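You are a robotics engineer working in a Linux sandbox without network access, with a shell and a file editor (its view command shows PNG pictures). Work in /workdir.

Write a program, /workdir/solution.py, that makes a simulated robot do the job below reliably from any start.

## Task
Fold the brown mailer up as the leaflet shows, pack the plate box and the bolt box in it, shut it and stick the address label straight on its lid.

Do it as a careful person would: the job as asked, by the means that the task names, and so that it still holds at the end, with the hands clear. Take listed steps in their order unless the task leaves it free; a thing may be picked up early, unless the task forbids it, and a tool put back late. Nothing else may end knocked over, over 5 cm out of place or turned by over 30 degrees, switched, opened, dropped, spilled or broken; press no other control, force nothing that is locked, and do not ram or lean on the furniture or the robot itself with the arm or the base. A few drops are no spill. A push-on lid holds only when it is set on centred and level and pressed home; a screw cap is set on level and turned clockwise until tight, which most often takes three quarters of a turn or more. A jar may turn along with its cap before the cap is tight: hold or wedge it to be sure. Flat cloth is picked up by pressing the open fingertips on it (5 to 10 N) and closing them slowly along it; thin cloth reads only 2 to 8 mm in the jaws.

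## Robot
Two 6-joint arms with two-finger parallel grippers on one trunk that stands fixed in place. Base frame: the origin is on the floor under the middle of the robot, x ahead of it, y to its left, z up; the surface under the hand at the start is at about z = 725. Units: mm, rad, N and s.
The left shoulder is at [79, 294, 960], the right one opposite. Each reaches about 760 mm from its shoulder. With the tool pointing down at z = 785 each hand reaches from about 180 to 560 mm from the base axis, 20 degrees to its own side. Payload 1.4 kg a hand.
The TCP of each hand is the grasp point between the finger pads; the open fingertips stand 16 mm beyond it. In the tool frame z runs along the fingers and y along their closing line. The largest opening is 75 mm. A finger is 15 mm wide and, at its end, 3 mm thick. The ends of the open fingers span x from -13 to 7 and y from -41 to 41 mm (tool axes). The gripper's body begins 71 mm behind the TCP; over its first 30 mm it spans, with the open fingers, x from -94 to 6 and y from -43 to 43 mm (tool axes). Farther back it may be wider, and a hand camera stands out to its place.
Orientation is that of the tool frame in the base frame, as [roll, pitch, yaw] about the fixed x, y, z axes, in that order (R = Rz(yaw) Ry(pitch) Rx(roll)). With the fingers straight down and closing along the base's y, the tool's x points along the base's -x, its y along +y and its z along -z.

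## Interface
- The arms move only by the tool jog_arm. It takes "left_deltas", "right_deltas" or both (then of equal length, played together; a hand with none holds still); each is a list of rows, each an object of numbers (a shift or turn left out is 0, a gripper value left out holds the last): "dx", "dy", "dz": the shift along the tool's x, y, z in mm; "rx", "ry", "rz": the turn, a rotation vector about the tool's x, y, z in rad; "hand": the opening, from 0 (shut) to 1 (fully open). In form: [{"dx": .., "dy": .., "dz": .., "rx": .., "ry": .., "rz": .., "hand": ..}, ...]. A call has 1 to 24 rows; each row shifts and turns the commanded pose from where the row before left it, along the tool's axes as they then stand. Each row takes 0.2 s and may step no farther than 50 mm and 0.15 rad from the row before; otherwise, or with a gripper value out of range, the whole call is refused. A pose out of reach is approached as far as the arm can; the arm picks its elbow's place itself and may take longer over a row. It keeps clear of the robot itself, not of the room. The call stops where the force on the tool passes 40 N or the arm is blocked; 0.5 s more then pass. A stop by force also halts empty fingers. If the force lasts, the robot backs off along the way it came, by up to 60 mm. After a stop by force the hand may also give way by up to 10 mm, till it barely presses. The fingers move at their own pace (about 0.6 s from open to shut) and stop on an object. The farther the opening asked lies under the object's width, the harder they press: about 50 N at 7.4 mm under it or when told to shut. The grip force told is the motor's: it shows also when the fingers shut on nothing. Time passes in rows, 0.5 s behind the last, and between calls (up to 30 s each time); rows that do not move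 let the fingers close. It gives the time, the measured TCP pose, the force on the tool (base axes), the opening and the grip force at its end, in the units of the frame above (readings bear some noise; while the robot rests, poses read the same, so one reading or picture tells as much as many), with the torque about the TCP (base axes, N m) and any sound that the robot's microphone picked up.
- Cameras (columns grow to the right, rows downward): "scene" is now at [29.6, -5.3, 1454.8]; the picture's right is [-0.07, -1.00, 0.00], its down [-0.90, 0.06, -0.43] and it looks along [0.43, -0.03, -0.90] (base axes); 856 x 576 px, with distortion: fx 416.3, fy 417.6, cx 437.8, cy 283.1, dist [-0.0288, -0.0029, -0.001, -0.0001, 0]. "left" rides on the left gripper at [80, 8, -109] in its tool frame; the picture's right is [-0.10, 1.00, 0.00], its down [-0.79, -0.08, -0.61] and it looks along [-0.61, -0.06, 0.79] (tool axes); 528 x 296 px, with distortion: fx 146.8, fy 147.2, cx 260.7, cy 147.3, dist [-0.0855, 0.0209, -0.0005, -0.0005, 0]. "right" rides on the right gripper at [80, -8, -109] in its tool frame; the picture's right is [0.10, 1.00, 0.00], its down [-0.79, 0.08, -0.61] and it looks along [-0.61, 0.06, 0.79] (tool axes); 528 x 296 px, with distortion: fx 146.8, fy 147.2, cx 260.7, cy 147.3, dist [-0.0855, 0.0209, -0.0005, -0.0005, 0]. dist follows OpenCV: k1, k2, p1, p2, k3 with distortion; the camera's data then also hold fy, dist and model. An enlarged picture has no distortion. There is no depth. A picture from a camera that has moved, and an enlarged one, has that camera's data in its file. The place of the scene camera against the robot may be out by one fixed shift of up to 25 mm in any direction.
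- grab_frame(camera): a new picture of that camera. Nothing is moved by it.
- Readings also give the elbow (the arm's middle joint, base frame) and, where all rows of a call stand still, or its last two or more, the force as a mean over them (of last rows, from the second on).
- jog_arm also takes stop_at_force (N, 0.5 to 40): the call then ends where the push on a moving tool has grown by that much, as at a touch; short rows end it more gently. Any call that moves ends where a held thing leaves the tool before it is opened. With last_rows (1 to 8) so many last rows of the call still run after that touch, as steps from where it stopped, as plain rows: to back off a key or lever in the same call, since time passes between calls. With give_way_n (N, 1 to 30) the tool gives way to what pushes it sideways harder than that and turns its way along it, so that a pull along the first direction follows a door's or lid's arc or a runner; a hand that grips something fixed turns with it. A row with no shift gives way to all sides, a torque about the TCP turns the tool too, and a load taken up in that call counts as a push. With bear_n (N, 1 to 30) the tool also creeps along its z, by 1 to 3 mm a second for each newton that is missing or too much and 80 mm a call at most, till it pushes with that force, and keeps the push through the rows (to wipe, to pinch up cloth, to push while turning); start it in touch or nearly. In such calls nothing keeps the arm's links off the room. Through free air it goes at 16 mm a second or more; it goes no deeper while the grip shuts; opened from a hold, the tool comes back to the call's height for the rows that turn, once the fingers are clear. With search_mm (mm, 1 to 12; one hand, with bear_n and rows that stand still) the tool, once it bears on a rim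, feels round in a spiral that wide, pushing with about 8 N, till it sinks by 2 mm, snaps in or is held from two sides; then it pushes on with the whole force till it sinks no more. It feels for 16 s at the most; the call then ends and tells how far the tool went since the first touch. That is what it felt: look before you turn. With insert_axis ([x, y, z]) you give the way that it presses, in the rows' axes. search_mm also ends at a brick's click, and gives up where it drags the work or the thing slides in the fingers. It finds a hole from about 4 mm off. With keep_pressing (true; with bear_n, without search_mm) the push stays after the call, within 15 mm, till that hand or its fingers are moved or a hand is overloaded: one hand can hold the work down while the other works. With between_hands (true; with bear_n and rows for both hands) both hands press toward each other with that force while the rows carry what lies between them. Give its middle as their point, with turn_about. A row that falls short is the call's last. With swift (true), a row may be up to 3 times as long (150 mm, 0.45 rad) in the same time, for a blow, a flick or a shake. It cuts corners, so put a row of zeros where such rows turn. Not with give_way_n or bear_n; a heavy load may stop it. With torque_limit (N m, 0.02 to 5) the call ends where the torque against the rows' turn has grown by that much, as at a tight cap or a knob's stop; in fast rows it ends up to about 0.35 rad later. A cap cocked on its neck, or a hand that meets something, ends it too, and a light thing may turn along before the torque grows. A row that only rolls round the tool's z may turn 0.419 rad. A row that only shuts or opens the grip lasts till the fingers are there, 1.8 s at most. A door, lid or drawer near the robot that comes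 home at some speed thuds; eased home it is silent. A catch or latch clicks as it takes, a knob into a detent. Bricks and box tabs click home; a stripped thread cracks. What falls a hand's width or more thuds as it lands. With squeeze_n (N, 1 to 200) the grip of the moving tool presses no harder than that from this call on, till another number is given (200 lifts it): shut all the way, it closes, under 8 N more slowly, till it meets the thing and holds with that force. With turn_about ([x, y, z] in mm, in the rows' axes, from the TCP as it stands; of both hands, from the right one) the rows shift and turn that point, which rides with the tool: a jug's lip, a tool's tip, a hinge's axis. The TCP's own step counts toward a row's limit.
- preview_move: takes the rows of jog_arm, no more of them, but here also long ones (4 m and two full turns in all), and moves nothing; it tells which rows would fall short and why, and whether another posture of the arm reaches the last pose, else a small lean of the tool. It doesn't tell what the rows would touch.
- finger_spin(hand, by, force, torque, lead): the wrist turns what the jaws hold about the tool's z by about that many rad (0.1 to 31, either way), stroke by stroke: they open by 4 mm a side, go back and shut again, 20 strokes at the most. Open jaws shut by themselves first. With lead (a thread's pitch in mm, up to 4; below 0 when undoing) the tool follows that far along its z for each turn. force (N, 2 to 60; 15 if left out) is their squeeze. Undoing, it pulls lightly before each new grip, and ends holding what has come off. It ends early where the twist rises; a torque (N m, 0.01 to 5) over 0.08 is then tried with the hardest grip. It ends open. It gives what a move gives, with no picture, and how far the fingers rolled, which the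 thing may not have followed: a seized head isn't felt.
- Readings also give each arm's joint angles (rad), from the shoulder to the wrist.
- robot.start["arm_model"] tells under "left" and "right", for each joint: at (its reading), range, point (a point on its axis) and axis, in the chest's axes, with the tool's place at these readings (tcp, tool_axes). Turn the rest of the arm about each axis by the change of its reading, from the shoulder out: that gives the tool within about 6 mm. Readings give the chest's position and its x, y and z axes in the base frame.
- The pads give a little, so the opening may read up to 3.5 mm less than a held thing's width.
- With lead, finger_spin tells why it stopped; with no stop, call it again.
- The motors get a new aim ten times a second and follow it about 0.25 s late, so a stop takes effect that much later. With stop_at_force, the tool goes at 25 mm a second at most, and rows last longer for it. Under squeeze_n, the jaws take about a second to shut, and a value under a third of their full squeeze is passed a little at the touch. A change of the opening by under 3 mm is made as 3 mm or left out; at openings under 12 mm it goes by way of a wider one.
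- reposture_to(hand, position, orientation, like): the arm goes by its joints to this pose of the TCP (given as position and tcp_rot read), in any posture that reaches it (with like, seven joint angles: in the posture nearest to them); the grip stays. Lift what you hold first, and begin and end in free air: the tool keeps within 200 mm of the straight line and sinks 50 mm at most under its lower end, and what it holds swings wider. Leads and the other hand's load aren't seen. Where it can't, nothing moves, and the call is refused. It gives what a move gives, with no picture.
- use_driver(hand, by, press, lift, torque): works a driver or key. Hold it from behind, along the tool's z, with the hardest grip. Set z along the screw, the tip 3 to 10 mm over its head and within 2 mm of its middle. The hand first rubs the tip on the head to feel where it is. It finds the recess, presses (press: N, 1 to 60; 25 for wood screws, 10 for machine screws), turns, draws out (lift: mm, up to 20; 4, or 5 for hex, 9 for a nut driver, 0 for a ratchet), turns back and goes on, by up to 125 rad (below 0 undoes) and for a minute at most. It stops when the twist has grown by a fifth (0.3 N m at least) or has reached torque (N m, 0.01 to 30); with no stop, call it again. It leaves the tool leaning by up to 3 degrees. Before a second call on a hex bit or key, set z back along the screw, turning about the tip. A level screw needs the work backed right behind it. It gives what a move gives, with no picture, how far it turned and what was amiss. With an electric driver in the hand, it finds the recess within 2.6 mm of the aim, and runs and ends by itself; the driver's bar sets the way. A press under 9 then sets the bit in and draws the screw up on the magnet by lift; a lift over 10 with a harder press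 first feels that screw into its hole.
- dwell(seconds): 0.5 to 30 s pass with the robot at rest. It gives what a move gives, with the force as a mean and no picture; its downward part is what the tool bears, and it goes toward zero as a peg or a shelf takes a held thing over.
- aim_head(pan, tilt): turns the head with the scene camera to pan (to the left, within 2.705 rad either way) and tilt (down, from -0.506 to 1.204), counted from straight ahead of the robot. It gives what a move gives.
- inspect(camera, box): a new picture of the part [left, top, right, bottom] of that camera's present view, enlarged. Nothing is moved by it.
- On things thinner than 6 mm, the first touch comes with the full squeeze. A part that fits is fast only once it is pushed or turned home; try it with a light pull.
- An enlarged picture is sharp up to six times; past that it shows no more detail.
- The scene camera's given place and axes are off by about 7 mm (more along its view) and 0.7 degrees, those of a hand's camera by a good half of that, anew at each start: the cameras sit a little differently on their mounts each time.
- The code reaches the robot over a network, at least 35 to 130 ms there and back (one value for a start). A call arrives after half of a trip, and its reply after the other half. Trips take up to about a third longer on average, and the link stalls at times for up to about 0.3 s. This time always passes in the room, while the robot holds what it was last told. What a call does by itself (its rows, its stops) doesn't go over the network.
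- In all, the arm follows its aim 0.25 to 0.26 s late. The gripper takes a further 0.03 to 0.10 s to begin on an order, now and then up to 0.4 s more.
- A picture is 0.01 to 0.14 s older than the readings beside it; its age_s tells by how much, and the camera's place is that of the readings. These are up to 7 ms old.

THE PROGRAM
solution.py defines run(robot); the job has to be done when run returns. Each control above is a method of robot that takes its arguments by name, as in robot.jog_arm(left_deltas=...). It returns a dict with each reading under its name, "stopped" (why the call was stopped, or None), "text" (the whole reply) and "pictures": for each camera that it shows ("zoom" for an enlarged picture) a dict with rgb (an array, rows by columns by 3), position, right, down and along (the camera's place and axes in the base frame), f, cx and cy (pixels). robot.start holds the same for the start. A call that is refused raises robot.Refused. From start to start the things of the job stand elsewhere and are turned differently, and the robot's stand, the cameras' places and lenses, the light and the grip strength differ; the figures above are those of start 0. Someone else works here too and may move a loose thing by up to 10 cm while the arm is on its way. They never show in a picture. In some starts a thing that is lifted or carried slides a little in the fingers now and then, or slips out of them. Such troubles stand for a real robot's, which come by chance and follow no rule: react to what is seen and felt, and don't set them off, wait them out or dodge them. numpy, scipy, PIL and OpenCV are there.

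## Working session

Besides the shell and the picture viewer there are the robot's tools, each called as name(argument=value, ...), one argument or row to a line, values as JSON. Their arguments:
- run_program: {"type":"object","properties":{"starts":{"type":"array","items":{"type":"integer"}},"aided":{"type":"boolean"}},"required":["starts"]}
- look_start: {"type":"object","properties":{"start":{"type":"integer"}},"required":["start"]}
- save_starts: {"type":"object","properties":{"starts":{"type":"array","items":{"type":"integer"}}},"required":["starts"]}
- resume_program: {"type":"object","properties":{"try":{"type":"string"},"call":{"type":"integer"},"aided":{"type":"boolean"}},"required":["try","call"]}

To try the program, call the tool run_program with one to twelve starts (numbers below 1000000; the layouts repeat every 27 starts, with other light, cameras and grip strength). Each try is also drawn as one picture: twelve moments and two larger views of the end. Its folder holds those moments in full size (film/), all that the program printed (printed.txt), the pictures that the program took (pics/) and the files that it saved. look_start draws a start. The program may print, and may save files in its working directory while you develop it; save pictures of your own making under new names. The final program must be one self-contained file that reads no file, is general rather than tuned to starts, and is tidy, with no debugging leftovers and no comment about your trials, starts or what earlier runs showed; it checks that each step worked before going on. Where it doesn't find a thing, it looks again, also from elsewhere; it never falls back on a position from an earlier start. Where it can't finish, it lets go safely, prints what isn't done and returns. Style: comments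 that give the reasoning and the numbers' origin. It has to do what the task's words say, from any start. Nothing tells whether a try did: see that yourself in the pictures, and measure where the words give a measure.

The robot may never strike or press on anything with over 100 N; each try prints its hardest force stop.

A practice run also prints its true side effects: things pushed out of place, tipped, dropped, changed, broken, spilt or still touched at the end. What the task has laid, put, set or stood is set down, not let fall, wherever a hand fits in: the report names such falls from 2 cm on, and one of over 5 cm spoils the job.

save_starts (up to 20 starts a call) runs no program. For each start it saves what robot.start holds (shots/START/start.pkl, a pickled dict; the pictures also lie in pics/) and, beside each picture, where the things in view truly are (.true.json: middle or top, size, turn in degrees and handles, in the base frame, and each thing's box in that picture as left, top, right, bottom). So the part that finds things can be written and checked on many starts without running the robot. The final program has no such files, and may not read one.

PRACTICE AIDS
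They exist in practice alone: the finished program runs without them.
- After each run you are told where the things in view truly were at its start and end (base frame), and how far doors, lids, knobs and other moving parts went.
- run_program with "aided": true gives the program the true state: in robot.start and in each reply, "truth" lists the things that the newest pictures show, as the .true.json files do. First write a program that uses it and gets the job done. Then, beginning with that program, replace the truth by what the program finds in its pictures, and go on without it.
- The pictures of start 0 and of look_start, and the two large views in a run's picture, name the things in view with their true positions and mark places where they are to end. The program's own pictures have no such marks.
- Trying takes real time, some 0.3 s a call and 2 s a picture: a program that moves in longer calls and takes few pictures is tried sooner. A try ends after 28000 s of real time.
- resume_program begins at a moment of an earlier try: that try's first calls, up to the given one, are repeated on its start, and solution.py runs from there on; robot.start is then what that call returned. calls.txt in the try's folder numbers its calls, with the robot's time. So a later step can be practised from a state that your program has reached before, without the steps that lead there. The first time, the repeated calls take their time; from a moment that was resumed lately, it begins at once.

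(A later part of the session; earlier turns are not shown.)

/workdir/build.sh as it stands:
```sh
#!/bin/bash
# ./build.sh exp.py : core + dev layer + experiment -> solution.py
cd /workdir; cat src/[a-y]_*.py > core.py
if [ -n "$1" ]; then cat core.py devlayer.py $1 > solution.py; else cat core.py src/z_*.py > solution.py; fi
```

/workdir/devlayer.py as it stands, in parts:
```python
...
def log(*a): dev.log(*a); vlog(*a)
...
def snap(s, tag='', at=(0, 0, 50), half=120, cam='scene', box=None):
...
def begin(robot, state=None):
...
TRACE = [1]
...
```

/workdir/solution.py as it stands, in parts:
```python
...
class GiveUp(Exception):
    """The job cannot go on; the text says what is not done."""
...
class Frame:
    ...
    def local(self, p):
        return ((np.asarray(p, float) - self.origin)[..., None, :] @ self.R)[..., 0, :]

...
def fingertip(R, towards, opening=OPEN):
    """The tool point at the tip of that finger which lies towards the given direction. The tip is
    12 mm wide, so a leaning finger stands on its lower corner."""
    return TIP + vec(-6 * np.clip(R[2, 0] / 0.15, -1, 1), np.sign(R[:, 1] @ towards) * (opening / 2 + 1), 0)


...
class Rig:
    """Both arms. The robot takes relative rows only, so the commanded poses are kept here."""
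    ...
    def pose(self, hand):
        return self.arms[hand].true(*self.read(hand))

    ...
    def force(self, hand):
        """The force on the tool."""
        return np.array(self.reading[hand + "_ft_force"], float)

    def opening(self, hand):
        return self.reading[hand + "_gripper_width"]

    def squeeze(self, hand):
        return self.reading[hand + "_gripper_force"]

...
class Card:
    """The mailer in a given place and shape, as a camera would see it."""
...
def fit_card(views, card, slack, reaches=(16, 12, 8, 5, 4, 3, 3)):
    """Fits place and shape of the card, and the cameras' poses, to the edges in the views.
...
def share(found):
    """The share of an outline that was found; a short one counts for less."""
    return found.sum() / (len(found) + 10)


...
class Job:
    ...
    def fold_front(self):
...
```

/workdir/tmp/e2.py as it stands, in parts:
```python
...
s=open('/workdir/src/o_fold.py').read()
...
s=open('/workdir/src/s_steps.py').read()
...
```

```bash
cd /workdir; cat devlayer.py; cat whole.py; cat exp.py; cat prysum.py; cat S; cat V; cat L; ls runs | tail -15
```

```text
# ================= development layer =================
import os, sys, json, pickle, time
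sys.path.insert(0, '/workdir')
import dev
from dev import log
np.set_printoptions(precision=0, suppress=True, linewidth=200)
Job.dry = 'DRY' in os.environ
TRUTH = {}
SHORT = {'front wall': 'front', 'back wall': 'back', 'outer wall': 'outer', 'wall top': 'top', 'inner wall': 'inner', 'lid wing': 'wing', 'tuck flap': 'tuck'}
def pname(n):
    n = n.replace('brown mailer ', '')
    for a, b in SHORT.items(): n = n.replace(a, b)
    return n
def sname(n): return pname(n).replace('left ', 'L').replace('right ', 'R').replace('front ear', 'fe').replace('back ear', 'be')
class Counted:
    def __init__(s, robot): s._r = robot; s.n = 0; s.start = robot.start; s.Refused = robot.Refused; s.take(robot.start)
    def take(s, r):
        for t in r.get('truth') or []: TRUTH[t['name']] = t
        if r.get('truth'): LAST[0] = r['truth']
        if 'zoom' in (r.get('pictures') or {}): PICS[0] = r['pictures']['zoom']
    def __getattr__(s, k):
        f = getattr(s._r, k)
        def g(*a, **kw):
            r = f(*a, **kw); s.n += 1; s.take(r); return r
        return g
VERB = [0]; SEEN = {}
def vlog(*a):
    with open('verbose.txt', 'a') as f: print(re.sub(r' +', ' ', ' '.join(map(str, a)).replace('. ', ' ').replace('.]', ']').replace('[ ', '[')), file=f)
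def log(*a): dev.log(*a); vlog(*a)
def moved():
    out = [f"{sname(n)}={t['now']:.0f}" for n, t in sorted(TRUTH.items()) if 'now' in t and abs(t['now'] - SEEN.get(n, 0)) > 1.5 and not SEEN.update({n: t['now']})]
    t = TRUTH.get('brown mailer')
    if t:
        v = np.r_[t['centre'], 2 * t['yaw']]
        if np.abs(v - SEEN.get('m', 0)).max() > 2.5: SEEN['m'] = v; out.append(f"M{np.array(t['centre'])}{t['yaw']:.0f}")
    return '| ' + ' '.join(out) if out else ''
_jog = Rig.call
def jog(s, control, **kw):
    _jog(s, control, **kw); r = s.reading
    if control == 'dwell' and not Job.dry and sys._getframe(2).f_code.co_name != 'go':
        vlog('reckon', kw['seconds'], *[f"{h[0]}{'*' * (h in s.adrift)} {s.reckoned(h)[0] - s.commanded[h][0]}{10 * np.degrees(rotvec(s.reckoned(h)[1] @ s.commanded[h][1].T))} vs {s.read(h)[0] - s.commanded[h][0]}{10 * np.degrees(rotvec(s.read(h)[1] @ s.commanded[h][1].T))}" for h in HANDS])
    if control != 'jog_arm' and 'click' not in r['text']: return
    extra = [l for l in r['text'].split('\n') if l and not l.startswith(('left_', 'right_', 'chest', 'time', 'head', 'left joints', 'right joints'))]
    extra = [e for e in extra if not e.startswith('stops so far')]
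    if extra: log(f"{r['time_s']:.0f}s", *[e[:200] for e in extra])
Rig.call = jog
_go = Rig.go
def go(s, paths, **kw):
    ln = sys._getframe(1); ln = ln.f_back if ln.f_code.co_name in ('play', 'touch', 'press') else ln
    where = f"{ln.f_code.co_name}:{ln.f_lineno}"
    if Job.dry:
        for h, path in paths.items():
            path = path if isinstance(path, list) else [path]
            m = s.margin(h, *stack(path)).min()
            cm = [s.arms[h].command(a) for a in path]
            mc = s.margin(h, np.array([c[0] for c in cm]), np.array([c[1] for c in cm])).min()
            g = min(gap(arm_balls(s.arms[h], *c, a.opening or 0), arm_balls(s.arms[OTHER[h]], *s.commanded[OTHER[h]], s.opening(OTHER[h]))) for a, c in zip(path, cm)) if h == list(paths)[0] else 99
            if min(m, mc) < 0.08 or g < 15: log('WARN', where, h, f'margin {m:.2f} cmd {mc:.2f} gap {g:.0f}')
    if Job.dry and JOB.mailer is not None and ln.f_code.co_name != 'travel':
        for h, path in paths.items():
            if h == JOB.holding: continue
            path = path if isinstance(path, list) else [path]
            for a in path:
                c, r = s.balls(h, a, a.opening if a.opening is not None else s.opening(h)); far = np.linalg.norm(c - a.point, axis=1) > 50
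                for n, cloud in JOB.things.items():
                    d = (cKDTree(cloud).query(c)[0] - r).min()
                    if d < 10: log('NEAR', where, h, n, f'{d:.0f}', JOB.mailer.local(a.point))
                for n in PANELS:
                    d = (cKDTree(JOB.mailer(card_points(JOB.angles, [n]))).query(c[far])[0] - r[far]).min()
                    if d < 6: log('NEAR', where, h, n, f'{d:.0f}', JOB.mailer.local(a.point))
    _go(s, paths, **kw)
    if not Job.dry and JOB.mailer is not None:
        vlog(f"{s.reading['time_s']:.0f}s {where}", *[f"{h[0]} e{JOB.mailer.R.T @ (s.tip(h, s.aims[h].at) - s.aims[h].point)} F{JOB.mailer.R.T @ s.force(h)} w{s.opening(h):.0f}/{s.reading[h + '_gripper_force']:.0f}" + (f" lag{s.commanded[h][0] - s.read(h)[0]}{np.degrees(rotvec(s.commanded[h][1] @ s.read(h)[1].T))} q{np.degrees(s.reading[h + '_joint angles'])}" if VERB[0] > 1 else '') for h in HANDS if h in paths or h == JOB.holding], moved())
Rig.go = go
def note(s, *t): log('  ', *t)
Job.note = note
STRIP = []; DEC = [0]; ONLY = ['']
def addstrip(rgb, tag):
    im = cv2.resize(np.ascontiguousarray(rgb[:, :, ::-1]), (480, 323), interpolation=cv2.INTER_AREA)
    im = (255 * (im / 255.) ** 0.7).astype('uint8'); cv2.putText(im, f'{len(STRIP)} {tag}', (5, 22), 0, 0.7, (0, 255, 255), 2); STRIP.append(im)
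    k = (len(STRIP) - 1) // 12 * 12; L = STRIP[k:]; L = L + [im * 0] * (-len(L) % 4)
    cv2.imwrite(f'strip{k // 12}.jpg', np.vstack([np.hstack(L[i:i + 4]) for i in range(0, len(L), 4)]))
def snap(s, tag='', at=(0, 0, 50), half=120, cam='scene', box=None):
    if s.dry: return
    if cam == 'scene':
        if not hasattr(s, '_scene'): s._scene = s.robot.grab_frame(camera='scene')['pictures']['scene']
        u, v = dev.project(s._scene, s.mailer(*at))[0]; hv = half * 576 / 856
        u = np.clip(u, half, 856 - half); v = np.clip(v, hv, 575 - hv); box = [u - half, v - hv, u + half, v + hv]
    r = s.robot.inspect(camera=cam, box=[int(b) for b in box]) if box is not None else s.robot.grab_frame(camera=cam)
    addstrip(r['pictures']['zoom' if box is not None else cam]['rgb'], tag); tr = r.get('truth') or []
    log(f"SNAP {len(STRIP) - 1} {s.rig.reading['time_s']:.0f}s {tag}:", *sorted(f"{sname(t['name'])}={t['now']:.{DEC[0]}f}" for t in tr if 'now' in t and abs(t['now']) > 1.5 and re.search(ONLY[0], t['name'])),
        *[f"| {t['centre']} yaw {t['yaw']:.0f} tilt {t['tilt']}" for t in tr if t['name'] == 'brown mailer'],
        *[f"| {t['name'][:5]} {Frame(TRUTH['brown mailer']['centre'], TRUTH['brown mailer']['yaw']).local(t['centre'])} {wrap(2 * (t['yaw'] - TRUTH['brown mailer']['yaw'])) / 2:.1f} t{t.get('tilt')}" for t in tr if t['name'] in WATCH])
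WATCH = []
Job.snap = snap
def block(centre, yaw, size):
    g = np.meshgrid(*[np.linspace(-a / 2, a / 2, int(a / 12) + 2) for a in size])
    return Frame(centre, yaw)(np.stack(g, -1).reshape(-1, 3))
def true_look(s, fresh=True):
    if s.dry and s.mailer is not None: return
    if fresh and not s.dry: s.robot.grab_frame(camera='scene')
    t = TRUTH['brown mailer']; s.mailer = Frame([*t['centre'][:2], 725.], t['yaw'])
    for k in ('plate box', 'bolt box'):
        if k in TRUTH: t = TRUTH[k]; s.things[k] = block(t['centre'], t['yaw'], t['size'])
    if 'address label' in TRUTH and 'feeder' not in s.things:
        t = TRUTH['address label']; f = Frame([*t['centre'][:2], 762], t['yaw'])
        s.things['feeder'] = np.vstack([block(f(0, 46, 0), f.yaw, (120, 118, 75)), block(f(0, 0, 38), f.yaw, (90, 75, 1))])
    for n, t in TRUTH.items():
        if 'now' in t: s.angles[pname(n)] = t['now']
def shift(job, hand, spot, goal, n=8):
    a = job.mailer
    job.slide(hand, spot, [Frame(a.origin + (goal.origin - a.origin) * t, a.yaw + wrap(goal.yaw - a.yaw) * t) for t in np.linspace(0, 1, n)[1:]])
def begin(robot, state=None):
    global JOB
    robot = Counted(robot); robot.start = dict(robot.start)
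    if 'arm_model' not in robot.start: robot.start['arm_model'] = pickle.load(open('/workdir/shots/0/start.pkl', 'rb'))['arm_model']
    if 'scene' not in robot.start.get('pictures', {}) or 'left' not in robot.start['pictures']: robot.start['pictures'] = pickle.load(open('/workdir/shots/0/start.pkl', 'rb'))['pictures']
    JOB = job = Job(robot); job.base_calls = 0; job.gauge = None
    if state:
        d = pickle.load(open(state, 'rb'))
        job.rig.commanded = d['cmd']; job.rig.aims = {h: Aim(*a) for h, a in d['aims'].items()}; job.mailer = Frame(*d['mailer']); job.angles = d['angles']; job.things = d['things']; job.blocks = {k: Block(*v) for k, v in d.get('blocks', {}).items()}; job.base_calls = d['n']; job.holding = d.get('holding'); job.edge = d.get('edge', 0); job.packed = d.get('packed', set()); job.peels = []; job.pried = d.get('pried', set()); job.locked = d.get('locked', {h for h in HANDS if job.bent(f'{h} outer', f'{h} top', f'{h} inner') > 250})
        for h, e in d.get('errors', {}).items(): job.rig.arms[h].errors = e
        job.scene_error = d.get('scene_error', job.scene_error); job.scene = d.get('scene', job.scene); job.rig.mounts = d.get('mounts', job.rig.mounts); job.gauge = d.get('gauge')
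        for k, v in d['truth'].items(): TRUTH.setdefault(k, v)
        if Job.dry: robot._r.set(d['cmd'], d['open'])
    return job
def mark(job, name, quiet=False):
    n = job.base_calls + job.robot.n
    pickle.dump(dict(cmd=job.rig.commanded, aims={h: (a.point, a.R, a.opening, a.force, a.at) for h, a in job.rig.aims.items()}, mailer=(job.mailer.origin, job.mailer.yaw),
                     angles=job.angles, things=job.things, blocks={k: (b.centre, b.R, b.size) for k, b in job.blocks.items()}, n=n, holding=job.holding, edge=job.edge, packed=job.packed, pried=job.pried, locked=job.locked, errors={h: job.rig.arms[h].errors for h in HANDS}, scene_error=job.scene_error, scene=job.scene, mounts=job.rig.mounts, gauge=job.gauge, truth=TRUTH, open={h: job.rig.opening(h) for h in HANDS}), open(f'{name}.pkl', 'wb'))
    open('marks.txt', 'a').write(f'{name} {n}\n')
def overlay(job, view, card, tag=''):
    im = np.ascontiguousarray(view.rgb.astype('uint8')); k = 960 / im.shape[1]; im = cv2.resize(im, None, fx=k, fy=k, interpolation=cv2.INTER_CUBIC)
    keep, points, pixels, normals, on = card.rim(view)
    for p, o in zip(pixels, on): cv2.circle(im, tuple(np.round(((p + .5) * k - .5) * 8).astype(int)), 12, (0, 0, 255) if o else (255, 0, 0), -1, cv2.LINE_AA, 3)
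    addstrip(im, tag)
LOOKS = [0]
def shown(job, view, card, doubts):
    T = {pname(t['name']): t['now'] for t in LAST[0] if 'now' in t}
    if SHOW[0] > 1 or (SHOW[0] and doubts): overlay(job, view, card, job.what)
    log('      true/seen', *[f"{sname(n)}={T[n]:.0f}/{card.angles[n]:.0f}{'!' if abs(T[n] - card.angles[n]) > 9 else ''}" for n in sorted(T) if abs(T[n] - job.told.get(n, 0)) > 2.5 or abs(T[n] - card.angles[n]) > 9],
        *[f"| err {card.frame.origin[:2] - t['centre'][:2]} {wrap(card.frame.yaw - t['yaw']):.1f}" for t in LAST[0] if t['name'] == 'brown mailer'])
    job.told = {**job.told, **T}; LOOKS[0] += 1
    pickle.dump(dict(png=cv2.imencode('.png', PICS[0]['rgb'])[1], pic={k: v for k, v in PICS[0].items() if k != 'rgb'}, balls=view.balls, error=job.scene_error, mailer=(job.mailer.origin, job.mailer.yaw),
                     prior=job.angles, doubts=doubts, truth=T, what=job.what, place=[(t['centre'], t['yaw']) for t in LAST[0] if t['name'] == 'brown mailer']), open(f'look{LOOKS[0]:02d}.pkl', 'wb'))
Job.told = {}; Job.what = ''; PICS = [None]
def begun(job, what, count):
    job.what = re.sub('^the | is not| does not', '', what)[:22]
    log(f"== {job.rig.reading['time_s']:.0f}s {job.what}{' RETRY' * bool(count)}")
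    if not count and not job.dry: mark(job, re.sub(' ', '_', job.what), quiet=True)
Job.begun = begun
SHOW = [1]; LAST = [[]]
Job.shown = shown
_look = Job.look
Job.look = lambda s, *a, **k: 1.0 if s.dry else _look(s, *a, **k)
def true_things(job):
    m, a = job.mailer, dict(job.angles); job.mailer = None; true_look(job, False)
    if m is not None: job.mailer, job.angles = m, a
def tr(job, tag, hand='left', cam=True):
    r = job.rig.reading
    tag = f"{tag} w{r[hand + '_gripper_width']:.0f} F{job.mailer.R.T @ job.rig.force(hand)}"
    if cam: job.snap(tag, cam=hand, box=[170, 90, 360, 218])
    else: job.snap(tag)

TRACE = [1]
Job.trace = lambda job, tag, hand: tr(job, tag, hand, TRACE[0] == 2) if TRACE[0] else None
if Job.dry:
    _pose = Rig.pose
    Rig.pose = lambda s, h: (s.aims[h].tcp, s.aims[h].R) if hasattr(s, 'aims') else _pose(s, h)
def home(job): job.park()
def guarded(f):
    def run(robot):
        if Job.dry: return f(robot)
        t0 = time.time()
        try: f(robot)
        except Exception as e:
            import traceback
            log('CRASH', repr(e)[:200], *[f'{t.name}:{t.lineno}' for t in traceback.extract_tb(e.__traceback__)][1:])
            try: JOB.snap('crash')
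            except Exception: pass
        log(f'END real {time.time() - t0:.0f}s cpu {time.process_time():.0f}s sim {JOB.rig.reading["time_s"]:.0f}s calls {JOB.robot.n}')
    return run

def seen_block(job, view, block):
    if not SHOW[0] or job.dry: return
    im = np.ascontiguousarray(view.rgb.astype('uint8')); k = 960 / im.shape[1]; im = cv2.resize(im, None, fx=k, fy=k, interpolation=cv2.INTER_CUBIC)
    for p in block.rim(view)[1]: cv2.circle(im, tuple(np.round(((p + .5) * k - .5) * 8).astype(int)), 12, (255, 0, 0), -1, cv2.LINE_AA, 3)
    addstrip(im, 'block')
Job.seen_block = seen_block
if Job.dry:
    fit_block = lambda view, name, block, *a: (block, 1.0, 1.0)
    def dry_sight(job, names, camera='scene'):
        for n in names:
            t = TRUTH['address label' if n == 'label' else n]
            if n not in job.blocks: job.remember(n, Block(t['centre'], yawed(t['yaw']), SIZES[n]))
            if n == 'label' and n not in job.things: job.remember(n, Block(job.mailer(LABEL_SPOT), job.mailer.R, SIZES[n]))
        return []
    Job.sight = dry_sight
    def dry_find(job):
        t = TRUTH['brown mailer']; job.mailer = Frame([*t['centre'][:2], 725.], t['yaw'])
    Job.find_mailer = dry_find
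    Job.calibrate = lambda job, seed: True
    _edge = locate_edge
    def locate_leaflet(view, z):
        e = _edge(view, z); f = TRUTH['address label']['centre']; y1 = np.clip(f[1] + 250, -150, 50)
        P = np.array([(e + 440, y, z + h) for y in np.arange(y1 - 420, y1, 10) for h in (0, 40, 80)] + [(x, y1, z + h) for x in np.arange(e + 440, 900, 10) for h in (0, 40, 80)])
        return P[cKDTree(JOB.mailer(card_points({}))).query(P)[0] > 25]
@guarded
def run(robot):
    job = begin(robot); TRACE[0] = 0; WATCH[:] = ['plate box', 'bolt box', 'address label']
    for step in (job.get_ready, job.fold_walls, lambda: job.fold_side('left'), lambda: job.fold_side('right'), job.pack_boxes, job.shut, job.label):
        job.persist(step)
    job.finish()
    job.snap('done')
@guarded
def run(robot):
    job = begin(robot, '/workdir/runs/115_start22/front_wall_come_off_th.pkl'); TRACE[0] = 0
    rig = job.rig
    rig.commanded = {h: rig.read(h) for h in HANDS}; rig.aims = {h: rig.here(h) for h in HANDS}; job.holding = 'right'
    job.snap('after stop', at=(0, 0, 120), half=200)
    job.snap('r', cam='right'); job.snap('l', cam='left')
    log('gap', gap(rig.balls('left', rig.here('left')), rig.balls('right', rig.here('right'))))
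    for h in HANDS: log(h, rig.reading[h + '_joint angles'], job.mailer.local(rig.tip(h)))
    r = robot.preview_move(left_deltas=[{'dz': -10}]); log(r['text'][:600], list(r))
    rig.adrift = False
    job.recover()
    e = lambda: log(*[f"{h} {rig.read(h)[0] - rig.commanded[h][0]} {np.degrees(rotvec(rig.read(h)[1] @ rig.commanded[h][1].T)) * 10}" for h in HANDS], rig.reading['time_s'])
    e()
    for h in HANDS:
        before = rig.read(h); rig.reset(h); log('reset moved', (rig.read(h)[0] - before[0]) * 10, rig.reading['text'][:100]); e()
    for h in HANDS: job.travel(h, Aim(job.mailer(SIDE[h] * 150, 0, 100), pointing(0, 20, 180), 0))
    e(); job.park(); e()
    job.hold('right', BASE, lambda x, y: abs(x - 60))
    log(rig.force('right')); e()
    rig.reset('left'); e(); log(rig.force('right'))
    job.travel('left', Aim(job.mailer(-200, 0, 100), pointing(0, 20, 180), 0)); e(); log(rig.force('right'))
    job.let_go('right'); job.park(); e()
import sys,glob,re
for d in sorted(glob.glob(f'runs/{sys.argv[1]}_*')):
    L=open(d+'/verbose.txt').read().split('\n'); what=''; out=[]
    P=[(i,l) for i,l in enumerate(L) if ' pry:' in l or l.startswith('==') or 'true/seen' in l]
    cur=''
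    for i,l in P:
        if l.startswith('=='):
            if re.search('come off|wall stand', l): out.append('\n  '+' '.join(l.split()[2:4])+':')
            what=l; continue
        if not re.search('come off|wall stand', what) or 'true/seen' in l: continue
        m=re.findall(r'([lr]) e(\[[^]]*\]) F(\[[^]]*\]) w(\d+)/(\d+)',l)
        m=[x for x in m if not(x[3] in('61','62') and x[4]=='0' and float(x[2][1:-1].split()[2])<19)] or m
        t=l.split('|')[1] if '|' in l else ''
        out.append((m[0],t,int(re.search(r'pry:(\d+)',l)[1])))
    s=d.split('/')[1]; prev=None
    for o in out:
        if isinstance(o,str): s+=o; prev=None; continue
        (h,e,F,w,g),t,ln=o
        if prev!=f'{w}/{g}' and int(w)<74 or t: s+=f' {w}/{g}{t}'
        if prev and int(w)==75 and not prev.startswith('75'): s+=' ;'
        prev=f'{w}/{g}'
    print(s)
#!/usr/bin/env python3
# ./S 107 : short summary of all runs with that number
import sys,glob,re
for d in sorted(glob.glob(f'/workdir/runs/{sys.argv[1]}_*'),key=lambda d:int(d.split('start')[-1])):
    try: L=open(d+'/log.txt').read().split('\n')
    except Exception: print(d,'no log'); continue
    out=[]; step=''
    for l in L:
        l=re.sub(r' +',' ',l.replace('. ',' ').replace('.]',']')).strip()
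        if l.startswith('=='):
            step=' '.join(l.split()[1:6])
            if 'RETRY' in l: out.append('R:'+l[3:-6])
        elif 'BLOCKED' in l: out.append(f'B@{step.split(" ")[0]}:'+l.split(': ',1)[-1][:60] if ': ' in l else l)
        elif l.startswith(('CRASH','END')): out.append(l[:150])
        elif l.startswith('SNAP') and ('done' in l or 'crash' in l): out.append(re.sub(r'[LR](be|fe|inner|outer|top)=(8[4-9]|9[0-6]) ','',l)[:260])
        elif re.search('thud|crack|fell',l): out.append(l[:80])
    print(d.split('/')[-1],'|',' ; '.join(out))
#!/bin/bash
# ./V run 'start regex' lines : compact verbose log from a match on
cd /workdir; d=$(ls -d runs/$1* | head -1)
grep -v travel $d/verbose.txt | sed -E 's/ r e\[[^]]*\] F(\[[^]]*\]) w62[^ ]*/ r\1/; s/ l e\[[^]]*\] F(\[[^]]*\]) w62[^ ]*/ l\1/; s/^([0-9]+)s ([a-z_]+):[0-9]+/\1 \2/; s/\(the readings are from after the stop\); the commanded pose is now the measured one//' | awk -v p="$2" '$0~p{f=1} f' | grep -vE "${X:-^\$}" | cut -c1-${W:-150} | head -${3:-40}
#!/bin/bash
# ./L [lines] [run dir]
cd /workdir; d=${2:-$(ls -dt runs/*/ | head -1)}; d=$(ls -d $d runs/$d* 2>/dev/null | head -1)
grep -v '^ *travel' $d/log.txt | sed 's/, 72[0-9].0. yaw//; s/ tilt 0//; s/\. / /g; s/  */ /g; s/; the commanded pose is now the measured one//' | grep -vE "${X:-^\$}" | cut -c1-${W:-200} | tail -${1:-60}
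115_start25
115_start3
116_start22
117_start0
117_start1
117_start14
117_start15
117_start17
117_start19
117_start22
117_start25
117_start26
117_start3
117_start4
117_start9
```

```bash
cd /workdir; cp -r src tmp/src_117; python3 prysum.py 117 | grep -E "start|front" | cut -c1-420
```

```text
117_start0
  front wall: 69/12 67/11 front=28 74/0 front=8 ; 67/7 66/10 59/4 front=52 73/0 front=22 ;
117_start1
  front wall: 66/2 60/8 58/11 67/3 55/6 52/1 ; 66/3 52/5 48/2 ; 66/3 55/5 52/1 ; 66/4 52/5 50/3
  front wall: 66/2 61/12 58/14 ; 68/10 65/0 ; 68/9 68/8 65/9 front=27 74/0 front=8 ; 67/9 67/8 59/6 front=51 73/0 front=21
  front wall:
117_start14
  front wall: 66/3 64/8 64/9 ; 67/4 57/13 52/0 ; 66/5 52/5 48/0 ; 66/4 52/4 49/1 67/10 63/0
  front wall: 67/2 63/8 62/8 67/4 56/10 50/0 67/3 52/4 48/1 ; 66/3 55/4 52/0 67/3 51/4 48/2 ;
  front wall: 66/1 62/9 ; 67/4 55/5 53/3 ; ; 67/4 55/4 50/1 ; 67/4 55/4 52/2 ; 66/4 51/5 47/1 ;
  front wall: 66/1 60/9 57/11 ; 66/4 54/2 51/1 ; 66/4 50/3 48/3 ; 67/4 58/5 55/1 ; 66/3 54/6 49/1 ;
  front wall: 66/1 58/11 57/8 ; 66/3 54/4 52/2 ; 66/2 52/5 49/1 ; 66/3 54/4 50/3 ; 66/1 51/3 49/3 ;
117_start15
  front wall: 67/5 66/9 64/12 front=26 74/0 front=7 ; 68/8 68/9 60/1 front=53 74/0 front=22 ;
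117_start17
  front wall: 67/5 62/14 62/13 ; 68/14 66/11 front=28 74/0 front=8 ; 68/13 68/12 60/4 front=54 74/0 front=23 ;
117_start19
  front wall: 68/8 66/10 front=26 74/0 front=6 ; 68/8 67/10 59/3 front=50 73/0 front=22 ;
117_start22
  front wall: 62/1 68/6 66/10 62/0 ;
  front wall: 67/5 65/10 62/0 ; 68/10 65/0 ; 68/9 64/0 ; 68/8 65/9 front=26 74/0 front=7 ; 68/10 60/2 front=52 74/0 front=22 ;
117_start25
117_start26
117_start3
117_start4
  front wall: 66/4 64/10 ; 66/4 52/4 49/1 ; 67/6 64/8 62/12 front=26 74/0 front=6 ; 67/10 67/11 59/0 front=21
117_start9
  front wall: 69/15 67/10 front=27 74/0 front=8 ; 68/9 68/8 60/4 front=51 74/0 front=21 ;
```

```bash
cd /workdir; W=190 ./V 117_start14 '== .*front wall stand' 40; echo; W=190 ./V 117_start9 '== .*front wall stand' 36
```

```text
== 286s front wall stand
 arrange from [399 162] -82 worth [ 13 -198] to [440 133] -74 worth 26
 route cost 8 space 34
 slide 4 of 4 worth 50 25 [-84 -102] [ 0 0 -10] 19 [127 86] [4 4 -9]
 approach 0.93
306 draw l e[-1 1 -0] F[1 1 9] w0/43 
306 draw l e[-0 0 -0] F[1 -2 17] w0/42 
310 draw r e[4 -3 -2] F[0 0 8] w0/43 
311 draw r e[1 -2 -2] F[2 -2 15] w0/43 
313 draw l e[-7 -5 -0] F[-5 -1 10] w0/43 r e[ 2 -12 -4] F[-0 -6 13] w0/43 | M[403 158 727]-81
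314 draw l e[-1 -1 -1] F[-4 -4 14] w0/42 r e[1 -3 -3] F[-2 -5 11] w0/44 | M[419 149 726]-77
315 draw l e[2 2 -1] F[-5 -5 12] w0/43 r e[2 3 -3] F[1 -8 12] w0/43 | M[435 140 726]-74
317 draw l e[-1 0 -1] F[1 1 13] w0/42 r e[-4 -3 -5] F[1 -1 13] w0/42 
319 draw l e[2 1 -1] F[-3 -0 13] w0/43 r e[2 2 -4] F[-2 -5 12] w0/42 
320 draw l e[-1 -0 -1] F[2 1 12] w0/42 r e[-4 -3 -4] F[1 3 12] w0/43 
322 draw l e[2 1 -1] F[-4 -1 14] w0/42 r e[2 2 -4] F[-4 -1 12] w0/43 
323 draw l e[-1 -1 -1] F[2 1 13] w0/43 r e[-4 -3 -5] F[3 -1 13] w0/43 
325 draw l e[1 1 -1] F[-3 -2 12] w0/42 r e[2 2 -5] F[-3 -5 12] w0/43 
327 draw l e[-0 -1 -1] F[2 2 10] w0/43 r e[-4 -3 -4] F[1 2 12] w0/44 
 slid miss [1 -0 0] bias [0 -0 0] miss [3 -3 0] bias [1 -0 0]
330 draw l e[-3 0 -3] F[0 0 -0] w0/42 r e[3 -1 -6] F[1 -1 -1] w0/43 
 look share 0.92 moved [-9 -3] 0.7
 true/seen | err [0 1] 0.7
 arranged [435 141] -73 worth [ 25 -127]
 holder right free 24 apart 40 at [73 9 3] z [-4 0 -9] x [-9 0 4]
 approach 0.92
346 hold r[0 0 10] 
348 hold r[-1 -1 15] 
353 pry l e[-2 4 4] F[0 -1 0] w75/0 r[-0 -0 16] 
355 pry l e[-6 -1 -2] F[-0 0 10] w74/0 r[-0 -2 15] 
357 pry l e[-5 -4 -3] F[2 3 18] w74/0 r[-0 -0 16] 
358 pry l e[-0 -0 -0] F[4 1 19] w74/0 r[-1 -1 15] 
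359 pry l e[1 7 2] F[1 -1 16] w66/3 r[-1 -1 16] 
360 pry l e[-0 2 -0] F[2 0 18] w64/8 r[1 -1 17] 
362 pry l e[-0 -0 -0] F[2 -2 19] w64/9 r[-0 -1 16] 
364 pry l e[1 -1 -0] F[1 1 19] w75/0 r[-1 -1 16] 
365 pry l e[3 3 2] F[1 0 10] w75/0 r[-0 -1 16] 
367 let_go l e[0 2 -1] F[1 1 -2] w75/0 r[-0 -1 16] 
368 pry l e[-2 -1 1] F[0 -1 1] w75/0 r[-0 -1 16] 
370 pry l e[-4 -1 0] F[0 0 10] w74/0 r[-1 1 15] 

== 393s front wall stand
 arrange from [386 -87] 284 worth [-5 -39] to [455 -80] -53 worth 26
 route cost 16 space 20
 slide 5 of 5 worth 50 20 [-84 -102] [0 -5 -9] 20 [127 86] [5 0 -9]
 approach 0.94
414 draw l e[-4 3 2] F[0 1 10] w0/41 
416 draw l e[-2 2 -1] F[1 -1 12] w0/40 
418 draw r e[2 -3 2] F[0 1 10] w0/40 
420 draw r e[-0 -1 -1] F[-0 1 14] w0/41 
421 draw l e[-10 5 2] F[-6 4 16] w0/41 r e[ 7 -13 1] F[2 -7 17] w0/40 
423 draw l e[-2 0 3] F[-5 -2 10] w0/41 r e[1 -5 2] F[2 -6 10] w0/41 | M[395 -85 726]-66
424 draw l e[2 1 2] F[-6 -3 12] w0/41 r e[-3 1 2] F[2 -6 11] w0/41 | M[411 -85 726]-59
425 draw l e[0 -2 2] F[0 -4 9] w0/41 r e[-2 -3 2] F[1 -9 15] w0/40 | M[436 -84 726]-54
427 draw l e[-0 -2 1] F[-1 -3 14] w0/41 r e[2 -3 2] F[-2 -4 16] w0/40 
428 draw l e[-0 -2 1] F[-1 -3 15] w0/41 r e[-3 -3 2] F[1 -7 15] w0/41 
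429 draw l e[-0 -2 1] F[-2 -2 14] w0/40 r e[3 -3 1] F[-3 -7 15] w0/40 
430 draw l e[-0 -2 1] F[0 -3 14] w0/40 r e[-3 -3 2] F[2 -7 16] w0/40 
431 draw l e[-0 -2 1] F[-2 -4 13] w0/41 r e[2 -3 2] F[-2 -7 14] w0/40 
433 draw l e[-0 -2 1] F[1 -3 14] w0/40 r e[-3 -3 2] F[3 -5 14] w0/41 
434 draw l e[-0 -2 1] F[-1 -4 14] w0/41 r e[3 -3 2] F[-3 -6 14] w0/40 
 slid miss [2 0 -0] bias [1 -0 0] miss [2 3 -0] bias [3 1 0]
437 draw l e[-2 -1 -2] F[1 0 -2] w0/41 r e[-0 -5 -5] F[-1 -1 -1] w0/40 
 look share 0.91 moved [-2 -13] -1.4
 true/seen | err [7 -2] -0.1
 arranged [444 -86] 306 worth [ 22 -209]
 holder right free 27 apart 40 at [43 0 3] z [-6 0 -8] x [-8 0 6]
 approach 0.93
455 hold r[1 0 10] 
457 hold r[0 3 16] 
463 pry l e[2 2 4] F[0 -0 0] w75/0 r[1 2 16] 
466 pry l e[-6 3 -1] F[-1 0 11] w75/0 r[1 1 16] 
468 pry l e[-7 2 -4] F[-0 -0 21] w75/0 r[1 2 16] 
469 pry l e[-0 2 -0] F[-1 -1 22] w75/0 r[1 3 16] 
470 pry l e[0 4 0] F[-0 -5 21] w69/15 r[0 0 16] 
471 pry l e[-0 2 0] F[-0 -0 23] w69/15 r[1 2 15] 
474 pry l e[2 2 -0] F[1 -6 20] w67/10 r[0 1 16] | front=27
```

```bash
cd /workdir; for s in 14 1 4 22; do echo "--- $s"; W=190 ./V 117_start$s '== .*front wall stand' 400 | grep -E "pry|look|true/seen|==" | sed -E 's/ r\[[^]]*\]//; s/ pry//' | awk '/back wall/{exit} {print}' | head -${N:-46} | cut -c1-70 | paste - - ; done
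```

```text
--- 14
== 286s front wall stand	 look share 0.92 moved [-9 -3] 0.7
 true/seen | err [0 1] 0.7	353 l e[-2 4 4] F[0 -1 0] w75/0 
355 l e[-6 -1 -2] F[-0 0 10] w74/0 	357 l e[-5 -4 -3] F[2 3 18] w74/0 
358 l e[-0 -0 -0] F[4 1 19] w74/0 	359 l e[1 7 2] F[1 -1 16] w66/3 
360 l e[-0 2 -0] F[2 0 18] w64/8 	362 l e[-0 -0 -0] F[2 -2 19] w64/9 
364 l e[1 -1 -0] F[1 1 19] w75/0 	365 l e[3 3 2] F[1 0 10] w75/0 
368 l e[-2 -1 1] F[0 -1 1] w75/0 	370 l e[-4 -1 0] F[0 0 10] w74/0 
372 l e[-5 -6 -5] F[3 3 17] w74/0 	373 l e[-1 0 -0] F[2 2 17] w74/0 
374 l e[0 4 1] F[2 -3 22] w67/4 	375 l e[-0 -0 -0] F[0 -1 22] w57/13 
377 l e[-1 2 -0] F[2 -0 18] w52/0 	378 l e[0 -2 -0] F[-0 1 22] w75/0 
380 l e[2 2 2] F[0 -0 12] w75/0 	383 l e[-1 1 1] F[1 0 0] w75/0 
385 l e[-2 1 1] F[-0 1 10] w75/0 	387 l e[-6 -6 -5] F[3 4 15] w74/0 
388 l e[-1 1 -0] F[2 3 17] w74/0 	389 l e[-1 5 1] F[1 -0 17] w66/5 
391 l e[-2 1 -1] F[-2 1 20] w52/5 	393 l e[-1 2 -0] F[1 0 20] w48/0 
394 l e[0 -1 -0] F[1 2 20] w75/0 	396 l e[3 3 3] F[-0 1 12] w75/0 
398 l e[-0 3 3] F[0 -0 1] w75/0 	400 l e[-2 2 1] F[0 1 10] w75/0 
402 l e[-6 -6 -5] F[2 4 17] w74/0 	403 l e[-1 -0 -1] F[0 3 18] w74/0 
404 l e[-1 3 1] F[-0 -2 20] w66/4 	406 l e[-1 -0 -1] F[-0 1 19] w52/4 
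408 l e[-1 2 0] F[2 -0 18] w49/1 	409 l e[-0 -1 -0] F[-0 1 22] w74/0 
411 l e[2 3 3] F[-1 1 12] w74/0 	413 l e[-2 -0 2] F[-1 1 0] w74/0 
415 l e[-6 -3 -2] F[-0 -0 8] w74/0 	418 l e[-5 -4 -3] F[3 1 14] w74/0 
418 l e[0 -0 -0] F[2 1 17] w74/0 	419 l e[1 3 1] F[3 -3 17] w67/10 
421 l e[-0 -0 -0] F[1 -0 18] w67/10 	423 l e[2 9 2] F[-0 -5 21] w63/0 
--- 1
== 297s front wall stand	 look share 0.92 moved [20 -3] 6.5
 true/seen | err [-0 -1] -0.1	 look share 0.93 moved [13 -1] 4.2
 true/seen | err [0 -1] 0.6	 look share 0.92 moved [10 -0] 3.3
 true/seen | err [0 -1] -0.4	 look share 0.92 moved [7 1] 2.5
 true/seen | err [0 -1] -0.2	498 l e[1 2 3] F[0 1 0] w75/0 r e[1 -0 -1] F[1 -1 17] w61/0 
500 l e[-2 -3 -1] F[0 1 8] w75/0 r e[1 -0 -1] F[1 -0 16] w61/0 	502 l e[-2 -6 -3] F[1 1 18] w75/0 r e[1 -0 -1] F[-0 0 15] w61/0 
503 l e[0 -0 -0] F[1 1 18] w75/0 r e[1 -0 -1] F[-0 -1 15] w61/0 	504 l e[-1 7 2] F[-0 -1 17] w66/2 r e[1 -0 -1] F[2 -2 17] w61/0 
506 l e[-1 2 -0] F[2 1 17] w60/8 r e[1 -0 -1] F[1 -1 16] w61/0 	508 l e[1 0 0] F[-1 -0 19] w58/11 r e[1 -0 -1] F[0 0 16] w61/0 
509 l e[1 -3 -0] F[-1 -0 21] w74/1 r e[1 -0 -1] F[1 -1 17] w61/0 	511 l e[2 2 2] F[-1 1 14] w74/0 r e[1 -0 -1] F[1 -1 17] w61/0 
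513 l e[2 0 1] F[1 -1 0] w74/0 r e[1 -0 -1] F[1 -1 16] w61/0 	515 l e[1 -0 2] F[2 1 8] w74/0 r e[1 -0 -1] F[1 -1 16] w61/0 
518 l e[-2 -8 -4] F[2 3 15] w74/0 r e[1 -0 -1] F[1 -1 17] w61/0 	518 l e[-0 0 -0] F[1 3 20] w74/0 r e[1 -0 -1] F[1 -1 16] w61/0 
520 l e[-1 5 1] F[-1 -2 19] w67/3 r e[1 -0 -1] F[0 -2 15] w61/0 	521 l e[-1 -1 -1] F[-0 2 21] w55/6 r e[1 -0 -1] F[1 -0 15] w61/0 
523 l e[1 1 0] F[0 1 18] w52/1 r e[1 -0 -1] F[0 -1 15] w61/0 	524 l e[1 -2 -0] F[-0 1 21] w75/0 r e[1 -0 -1] F[0 -0 16] w61/0 
526 l e[1 3 2] F[-0 1 11] w75/0 r e[1 -0 -1] F[0 -1 16] w61/0 	529 l e[1 0 1] F[0 1 -1] w75/0 r e[1 -0 -1] F[1 -1 16] w61/0 
531 l e[1 1 2] F[1 2 10] w75/0 r e[1 -0 -1] F[1 -0 16] w61/0 	533 l e[-3 -7 -4] F[1 5 16] w74/0 r e[1 -0 -1] F[1 -0 16] w61/0 
534 l e[-0 -0 -1] F[-2 4 21] w74/0 r e[1 -0 -1] F[-1 -1 16] w61/0 	535 l e[-2 6 1] F[0 -1 20] w66/3 r e[1 -0 -1] F[1 -1 16] w61/0 
536 l e[-2 -1 -0] F[1 2 17] w52/5 r e[1 0 -1] F[-0 -1 16] w61/0 	539 l e[0 2 1] F[0 1 18] w48/2 r e[1 -0 -1] F[1 -1 17] w61/0 
540 l e[1 -2 -0] F[1 2 18] w75/0 r e[1 0 -1] F[1 -0 17] w61/0 	541 l e[2 3 2] F[-1 1 13] w75/0 r e[1 0 -1] F[1 -1 17] w61/0 
544 l e[2 1 2] F[-0 0 2] w75/0 r e[1 -0 -1] F[1 -0 15] w61/0 	546 l e[0 -1 2] F[0 1 10] w75/0 r e[1 -0 -1] F[1 -1 15] w61/0 
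548 l e[-3 -7 -4] F[1 4 17] w74/0 r e[1 -0 -1] F[1 -1 16] w61/0 	549 l e[-0 0 -0] F[-1 2 19] w74/0 r e[1 -0 -1] F[1 -0 15] w61/0 
550 l e[-1 5 1] F[-1 -1 22] w66/3 r e[1 0 -1] F[1 -1 16] w61/0 	551 l e[-1 -1 -0] F[1 2 21] w55/5 r e[1 0 -1] F[-0 -0 16] w61/0 
554 l e[-1 1 -0] F[-1 -2 21] w52/1 r e[1 0 -1] F[1 -1 16] w61/0 	555 l e[-0 -2 -0] F[-1 -0 20] w75/0 r e[1 0 -1] F[1 -0 15] w61/0 
556 l e[1 3 2] F[-1 1 12] w75/0 r e[1 0 -1] F[1 -2 17] w61/0 	559 l e[0 -1 1] F[0 -2 1] w75/0 r e[2 0 -1] F[1 -1 17] w61/0 
--- 4
== 434s front wall stand	 look share 0.92 moved [-9 1] 0.5
 true/seen | err [2 2] -0.2	494 l e[1 1 4] F[1 1 1] w75/0 
496 l e[-3 -0 -0] F[1 0 8] w75/0 	498 l e[-6 -4 -3] F[1 4 19] w75/0 
499 l e[-0 0 -0] F[1 3 20] w75/0 	500 l e[0 4 1] F[-0 -1 20] w66/4 
501 l e[-0 -0 -0] F[1 -0 21] w64/10 	503 l e[-1 1 -0] F[-1 0 22] w64/10 
504 l e[-0 -1 -1] F[-1 -0 23] w75/0 	506 l e[4 2 2] F[-1 1 12] w75/0 
509 l e[-0 -4 0] F[0 0 0] w75/0 	511 l e[-2 -3 2] F[0 1 12] w75/0 
513 l e[-7 -5 -4] F[2 3 17] w74/0 	514 l e[-0 0 -0] F[-1 3 20] w74/0 
515 l e[0 4 1] F[1 -3 20] w66/4 	516 l e[-1 1 -0] F[-2 2 20] w52/4 
518 l e[-0 0 -0] F[-0 0 20] w49/1 	520 l e[-0 -1 -1] F[-1 -1 23] w75/0 
521 l e[4 2 2] F[-0 0 12] w75/0 	524 l e[3 0 2] F[1 -0 0] w75/0 
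526 l e[-2 -3 -0] F[-1 0 12] w75/0 	528 l e[-5 -4 -3] F[-1 2 22] w75/0 
529 l e[-0 0 0] F[-1 0 20] w75/0 	530 l e[1 6 2] F[-1 -0 20] w67/6 
531 l e[-0 1 -0] F[2 1 18] w64/8 	533 l[0 -6 25] | front=26
534 l e[3 1 1] F[-2 0 24] w74/0 | front=6	537 l e[4 1 2] F[-1 1 13] w75/0 
539 l e[-2 -2 0] F[0 -0 0] w75/0 	542 l e[-4 -4 -0] F[-2 1 12] w74/0 
544 l e[-6 -4 -3] F[-1 3 20] w74/0 	544 l e[-0 0 -0] F[0 4 19] w74/0 
546 l e[1 3 1] F[-1 -5 22] w67/10 	547 l e[-0 -2 -0] F[-1 0 23] w67/11 
554 l e[6 7 -0] F[0 -6 24] w59/0 | front=21	555 l e[6 3 2] F[2 1 24] w74/0 
557 l e[6 0 2] F[-6 -6 26] w74/0 	 look share 0.92 moved [-0 0] -0.2
 true/seen front=21/20 | err [2 2] 0.6	 look share 0.93 moved [9 3] 0.5
 true/seen | err [2 2] -0.2	 look share 0.92 moved [1 1] 0.7
 true/seen front=79/79 | err [2 2] 0.5	
--- 22
== 313s front wall stand	332 l[1 3 16] r e[0 2 4] F[0 0 1] w75/0 
335 l[2 1 16] r e[3 -1 0] F[-0 2 10] w75/0 	337 l[0 2 15] r e[2 -6 -4] F[-1 2 16] w74/0 
338 l[1 2 16] r e[-0 -0 -0] F[-0 1 18] w74/0 	339 l[-0 1 17] r e[1 5 1] F[-0 -2 19] w68/6 
340 l[1 2 17] r e[0 -0 -0] F[-1 1 19] w66/10 	343 l[1 2 16] 
344 l[-0 2 17] r e[-0 7 1] F[-0 -0 20] w74/0 	346 l[-0 1 17] r e[-2 4 3] F[-0 1 12] w75/0 
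348 l[1 -0 16] r e[-1 0 3] F[-0 2 0] w75/0 	350 l[1 1 16] r e[1 -2 0] F[0 -0 9] w75/0 
353 l[1 2 16] r e[1 -7 -4] F[-2 3 17] w75/0 	353 l[2 2 16] r e[-0 -0 -0] F[-1 1 19] w75/0 
 look share 0.92 moved [-2 4] -0.1	 true/seen | err [-7 -1] -0.1
== 372s front wall stand RETRY	393 l e[-0 2 3] F[-1 1 1] w75/0 
395 l e[-3 -0 -1] F[-1 1 9] w75/0 	398 l e[-6 -4 -3] F[1 3 19] w75/0 
398 l e[-0 0 -0] F[-1 2 21] w75/0 	400 l e[1 5 1] F[1 -1 18] w67/5 
401 l e[-0 1 -0] F[-0 0 21] w65/10 	403 l[0 -6 22] 
404 l e[2 5 1] F[-0 -0 23] w74/0 	406 l e[4 3 3] F[1 -0 11] w75/0 
409 l e[-1 -2 1] F[0 -1 -0] w75/0 	411 l e[-3 -3 -1] F[-0 1 10] w75/0 
413 l e[-5 -5 -3] F[2 3 18] w75/0 	414 l e[-0 0 -0] F[2 1 19] w75/0 
415 l e[1 3 1] F[1 -3 20] w68/10 	416 l e[-1 -0 -0] F[0 -0 20] w68/10 
419 l e[4 7 1] F[-0 -6 23] w65/0 	420 l e[3 3 1] F[-1 1 21] w74/0 
422 l e[5 2 2] F[-3 -2 17] w74/0 	424 l e[-1 -1 2] F[-1 -1 -1] w75/0 
427 l e[-3 -3 -0] F[-1 1 12] w75/0 	429 l e[-5 -4 -4] F[-0 1 19] w75/0 
430 l e[-0 -0 -0] F[-0 1 22] w75/0 	431 l e[1 4 1] F[-0 -3 22] w68/9 
432 l e[-0 -1 -0] F[-0 1 21] w68/9 	435 l e[3 9 1] F[0 -5 22] w64/0 
436 l e[3 4 1] F[-0 -0 22] w74/0 	438 l e[5 2 3] F[-1 1 11] w75/0 
441 l e[1 -0 2] F[1 0 0] w75/0 	443 l e[-2 -3 -1] F[-0 -0 10] w75/0 
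```

```bash
cd /workdir; cat runs/117_start14/marks.txt; cat runs/117_start22/marks.txt | tr '\n' ' '; cat runs/117_start1/marks.txt | tr '\n' ' '; cat >> devlayer.py <<'EOF'

def truepose(job, hand):
    view = job.view(hand); eye, R0 = view.eye.copy(), view.R.copy()
    card, found, cov = fit_card([view], Card(job.mailer, job.angles), {"camera": (8, 3)}, (25, 16, 12, 8, 5, 4, 3, 3))
    Q = view.R @ R0.T; p, R = job.rig.pose(hand)
    return view.eye + Q @ (p - eye), Q @ R, share(found), view, card
EOF
cat > exp.py <<'EOF'
@guarded
def run(robot):
    job = begin(robot, '/workdir/runs/117_start14/front_wall_stand.pkl'); TRACE[0] = 0
    rig = job.rig
    go0 = Rig.go
    def go2(s, paths, **kw):
        go0(s, paths, **kw)
        f = sys._getframe(1); f = f.f_back if f.f_code.co_name == 'play' else f
        if f.f_code.co_name == 'pry':
            h = f.f_locals['hand']; w = s.opening(h); m = job.mailer
            p, R, sh, view, card = truepose(job, h); p0, R0 = s.pose(h)
            fl = m.R @ f.f_locals['hinge'].flat
            tips = lambda p, R: np.array([m.local(p + R @ fingertip(R, k * fl, w)) for k in (-1, 1)])
            np.set_printoptions(precision=1)
            T, T0 = tips(p, R), tips(p0, R0)
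            log(f"{f.f_lineno} w{w:.1f}/{s.squeeze(h):.0f} F{m.R.T @ s.force(h)} true in {T[0]} out {T[1][1:]} | read in {T0[0]} out {T0[1][1:]} sh {sh:.2f}")
            np.set_printoptions(precision=0)
            job.snap(f'{f.f_lineno} w{w:.0f}', cam=h, box=[170, 90, 360, 218]) if N[0] < 24 else None; N[0] += 1
            if N[0] > 30: raise GiveUp('enough')
    N = [0]
    Rig.go = go2
    job.fold_front()
EOF
./build.sh exp.py; grep -n "def pry" solution.py
```

```text
left_side_come_off_the 75
right_side_come_off_th 99
front_wall_stand 161
left_side_come_off_the 74 right_side_come_off_th 133 front_wall_stand 171 back_wall_stand 306 left_back_ear_folded_i 438 left_front_ear_folded_ 454 back_wall_has_sunk 465 front_wall_has_sunk 473 left_side_wall_locked 484 right_back_ear_folded_ 548 right_front_ear_folded 560 right_side_wall_locked 571 plate_box_packed 609 bolt_box_packed 642 left_wing_folded_in 680 right_wing_folded_in 703 tuck_folded 736 lid_shut 747 label_on_the_lid 767 left_side_come_off_the 74 right_side_come_off_th 98 front_wall_stand 154 back_wall_stand 491 left_back_ear_folded_i 671 left_front_ear_folded_ 687 back_wall_has_sunk 698 front_wall_has_sunk 705 left_side_wall_locked 714 right_back_ear_folded_ 765 right_front_ear_folded 777 right_side_wall_locked 788 plate_box_packed 832 bolt_box_packed 864 left_wing_folded_in 925 right_wing_folded_in 948 tuck_folded 983 lid_shut 994 label_on_the_lid 1014 1767:    def pry(self, move, rolls):
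```

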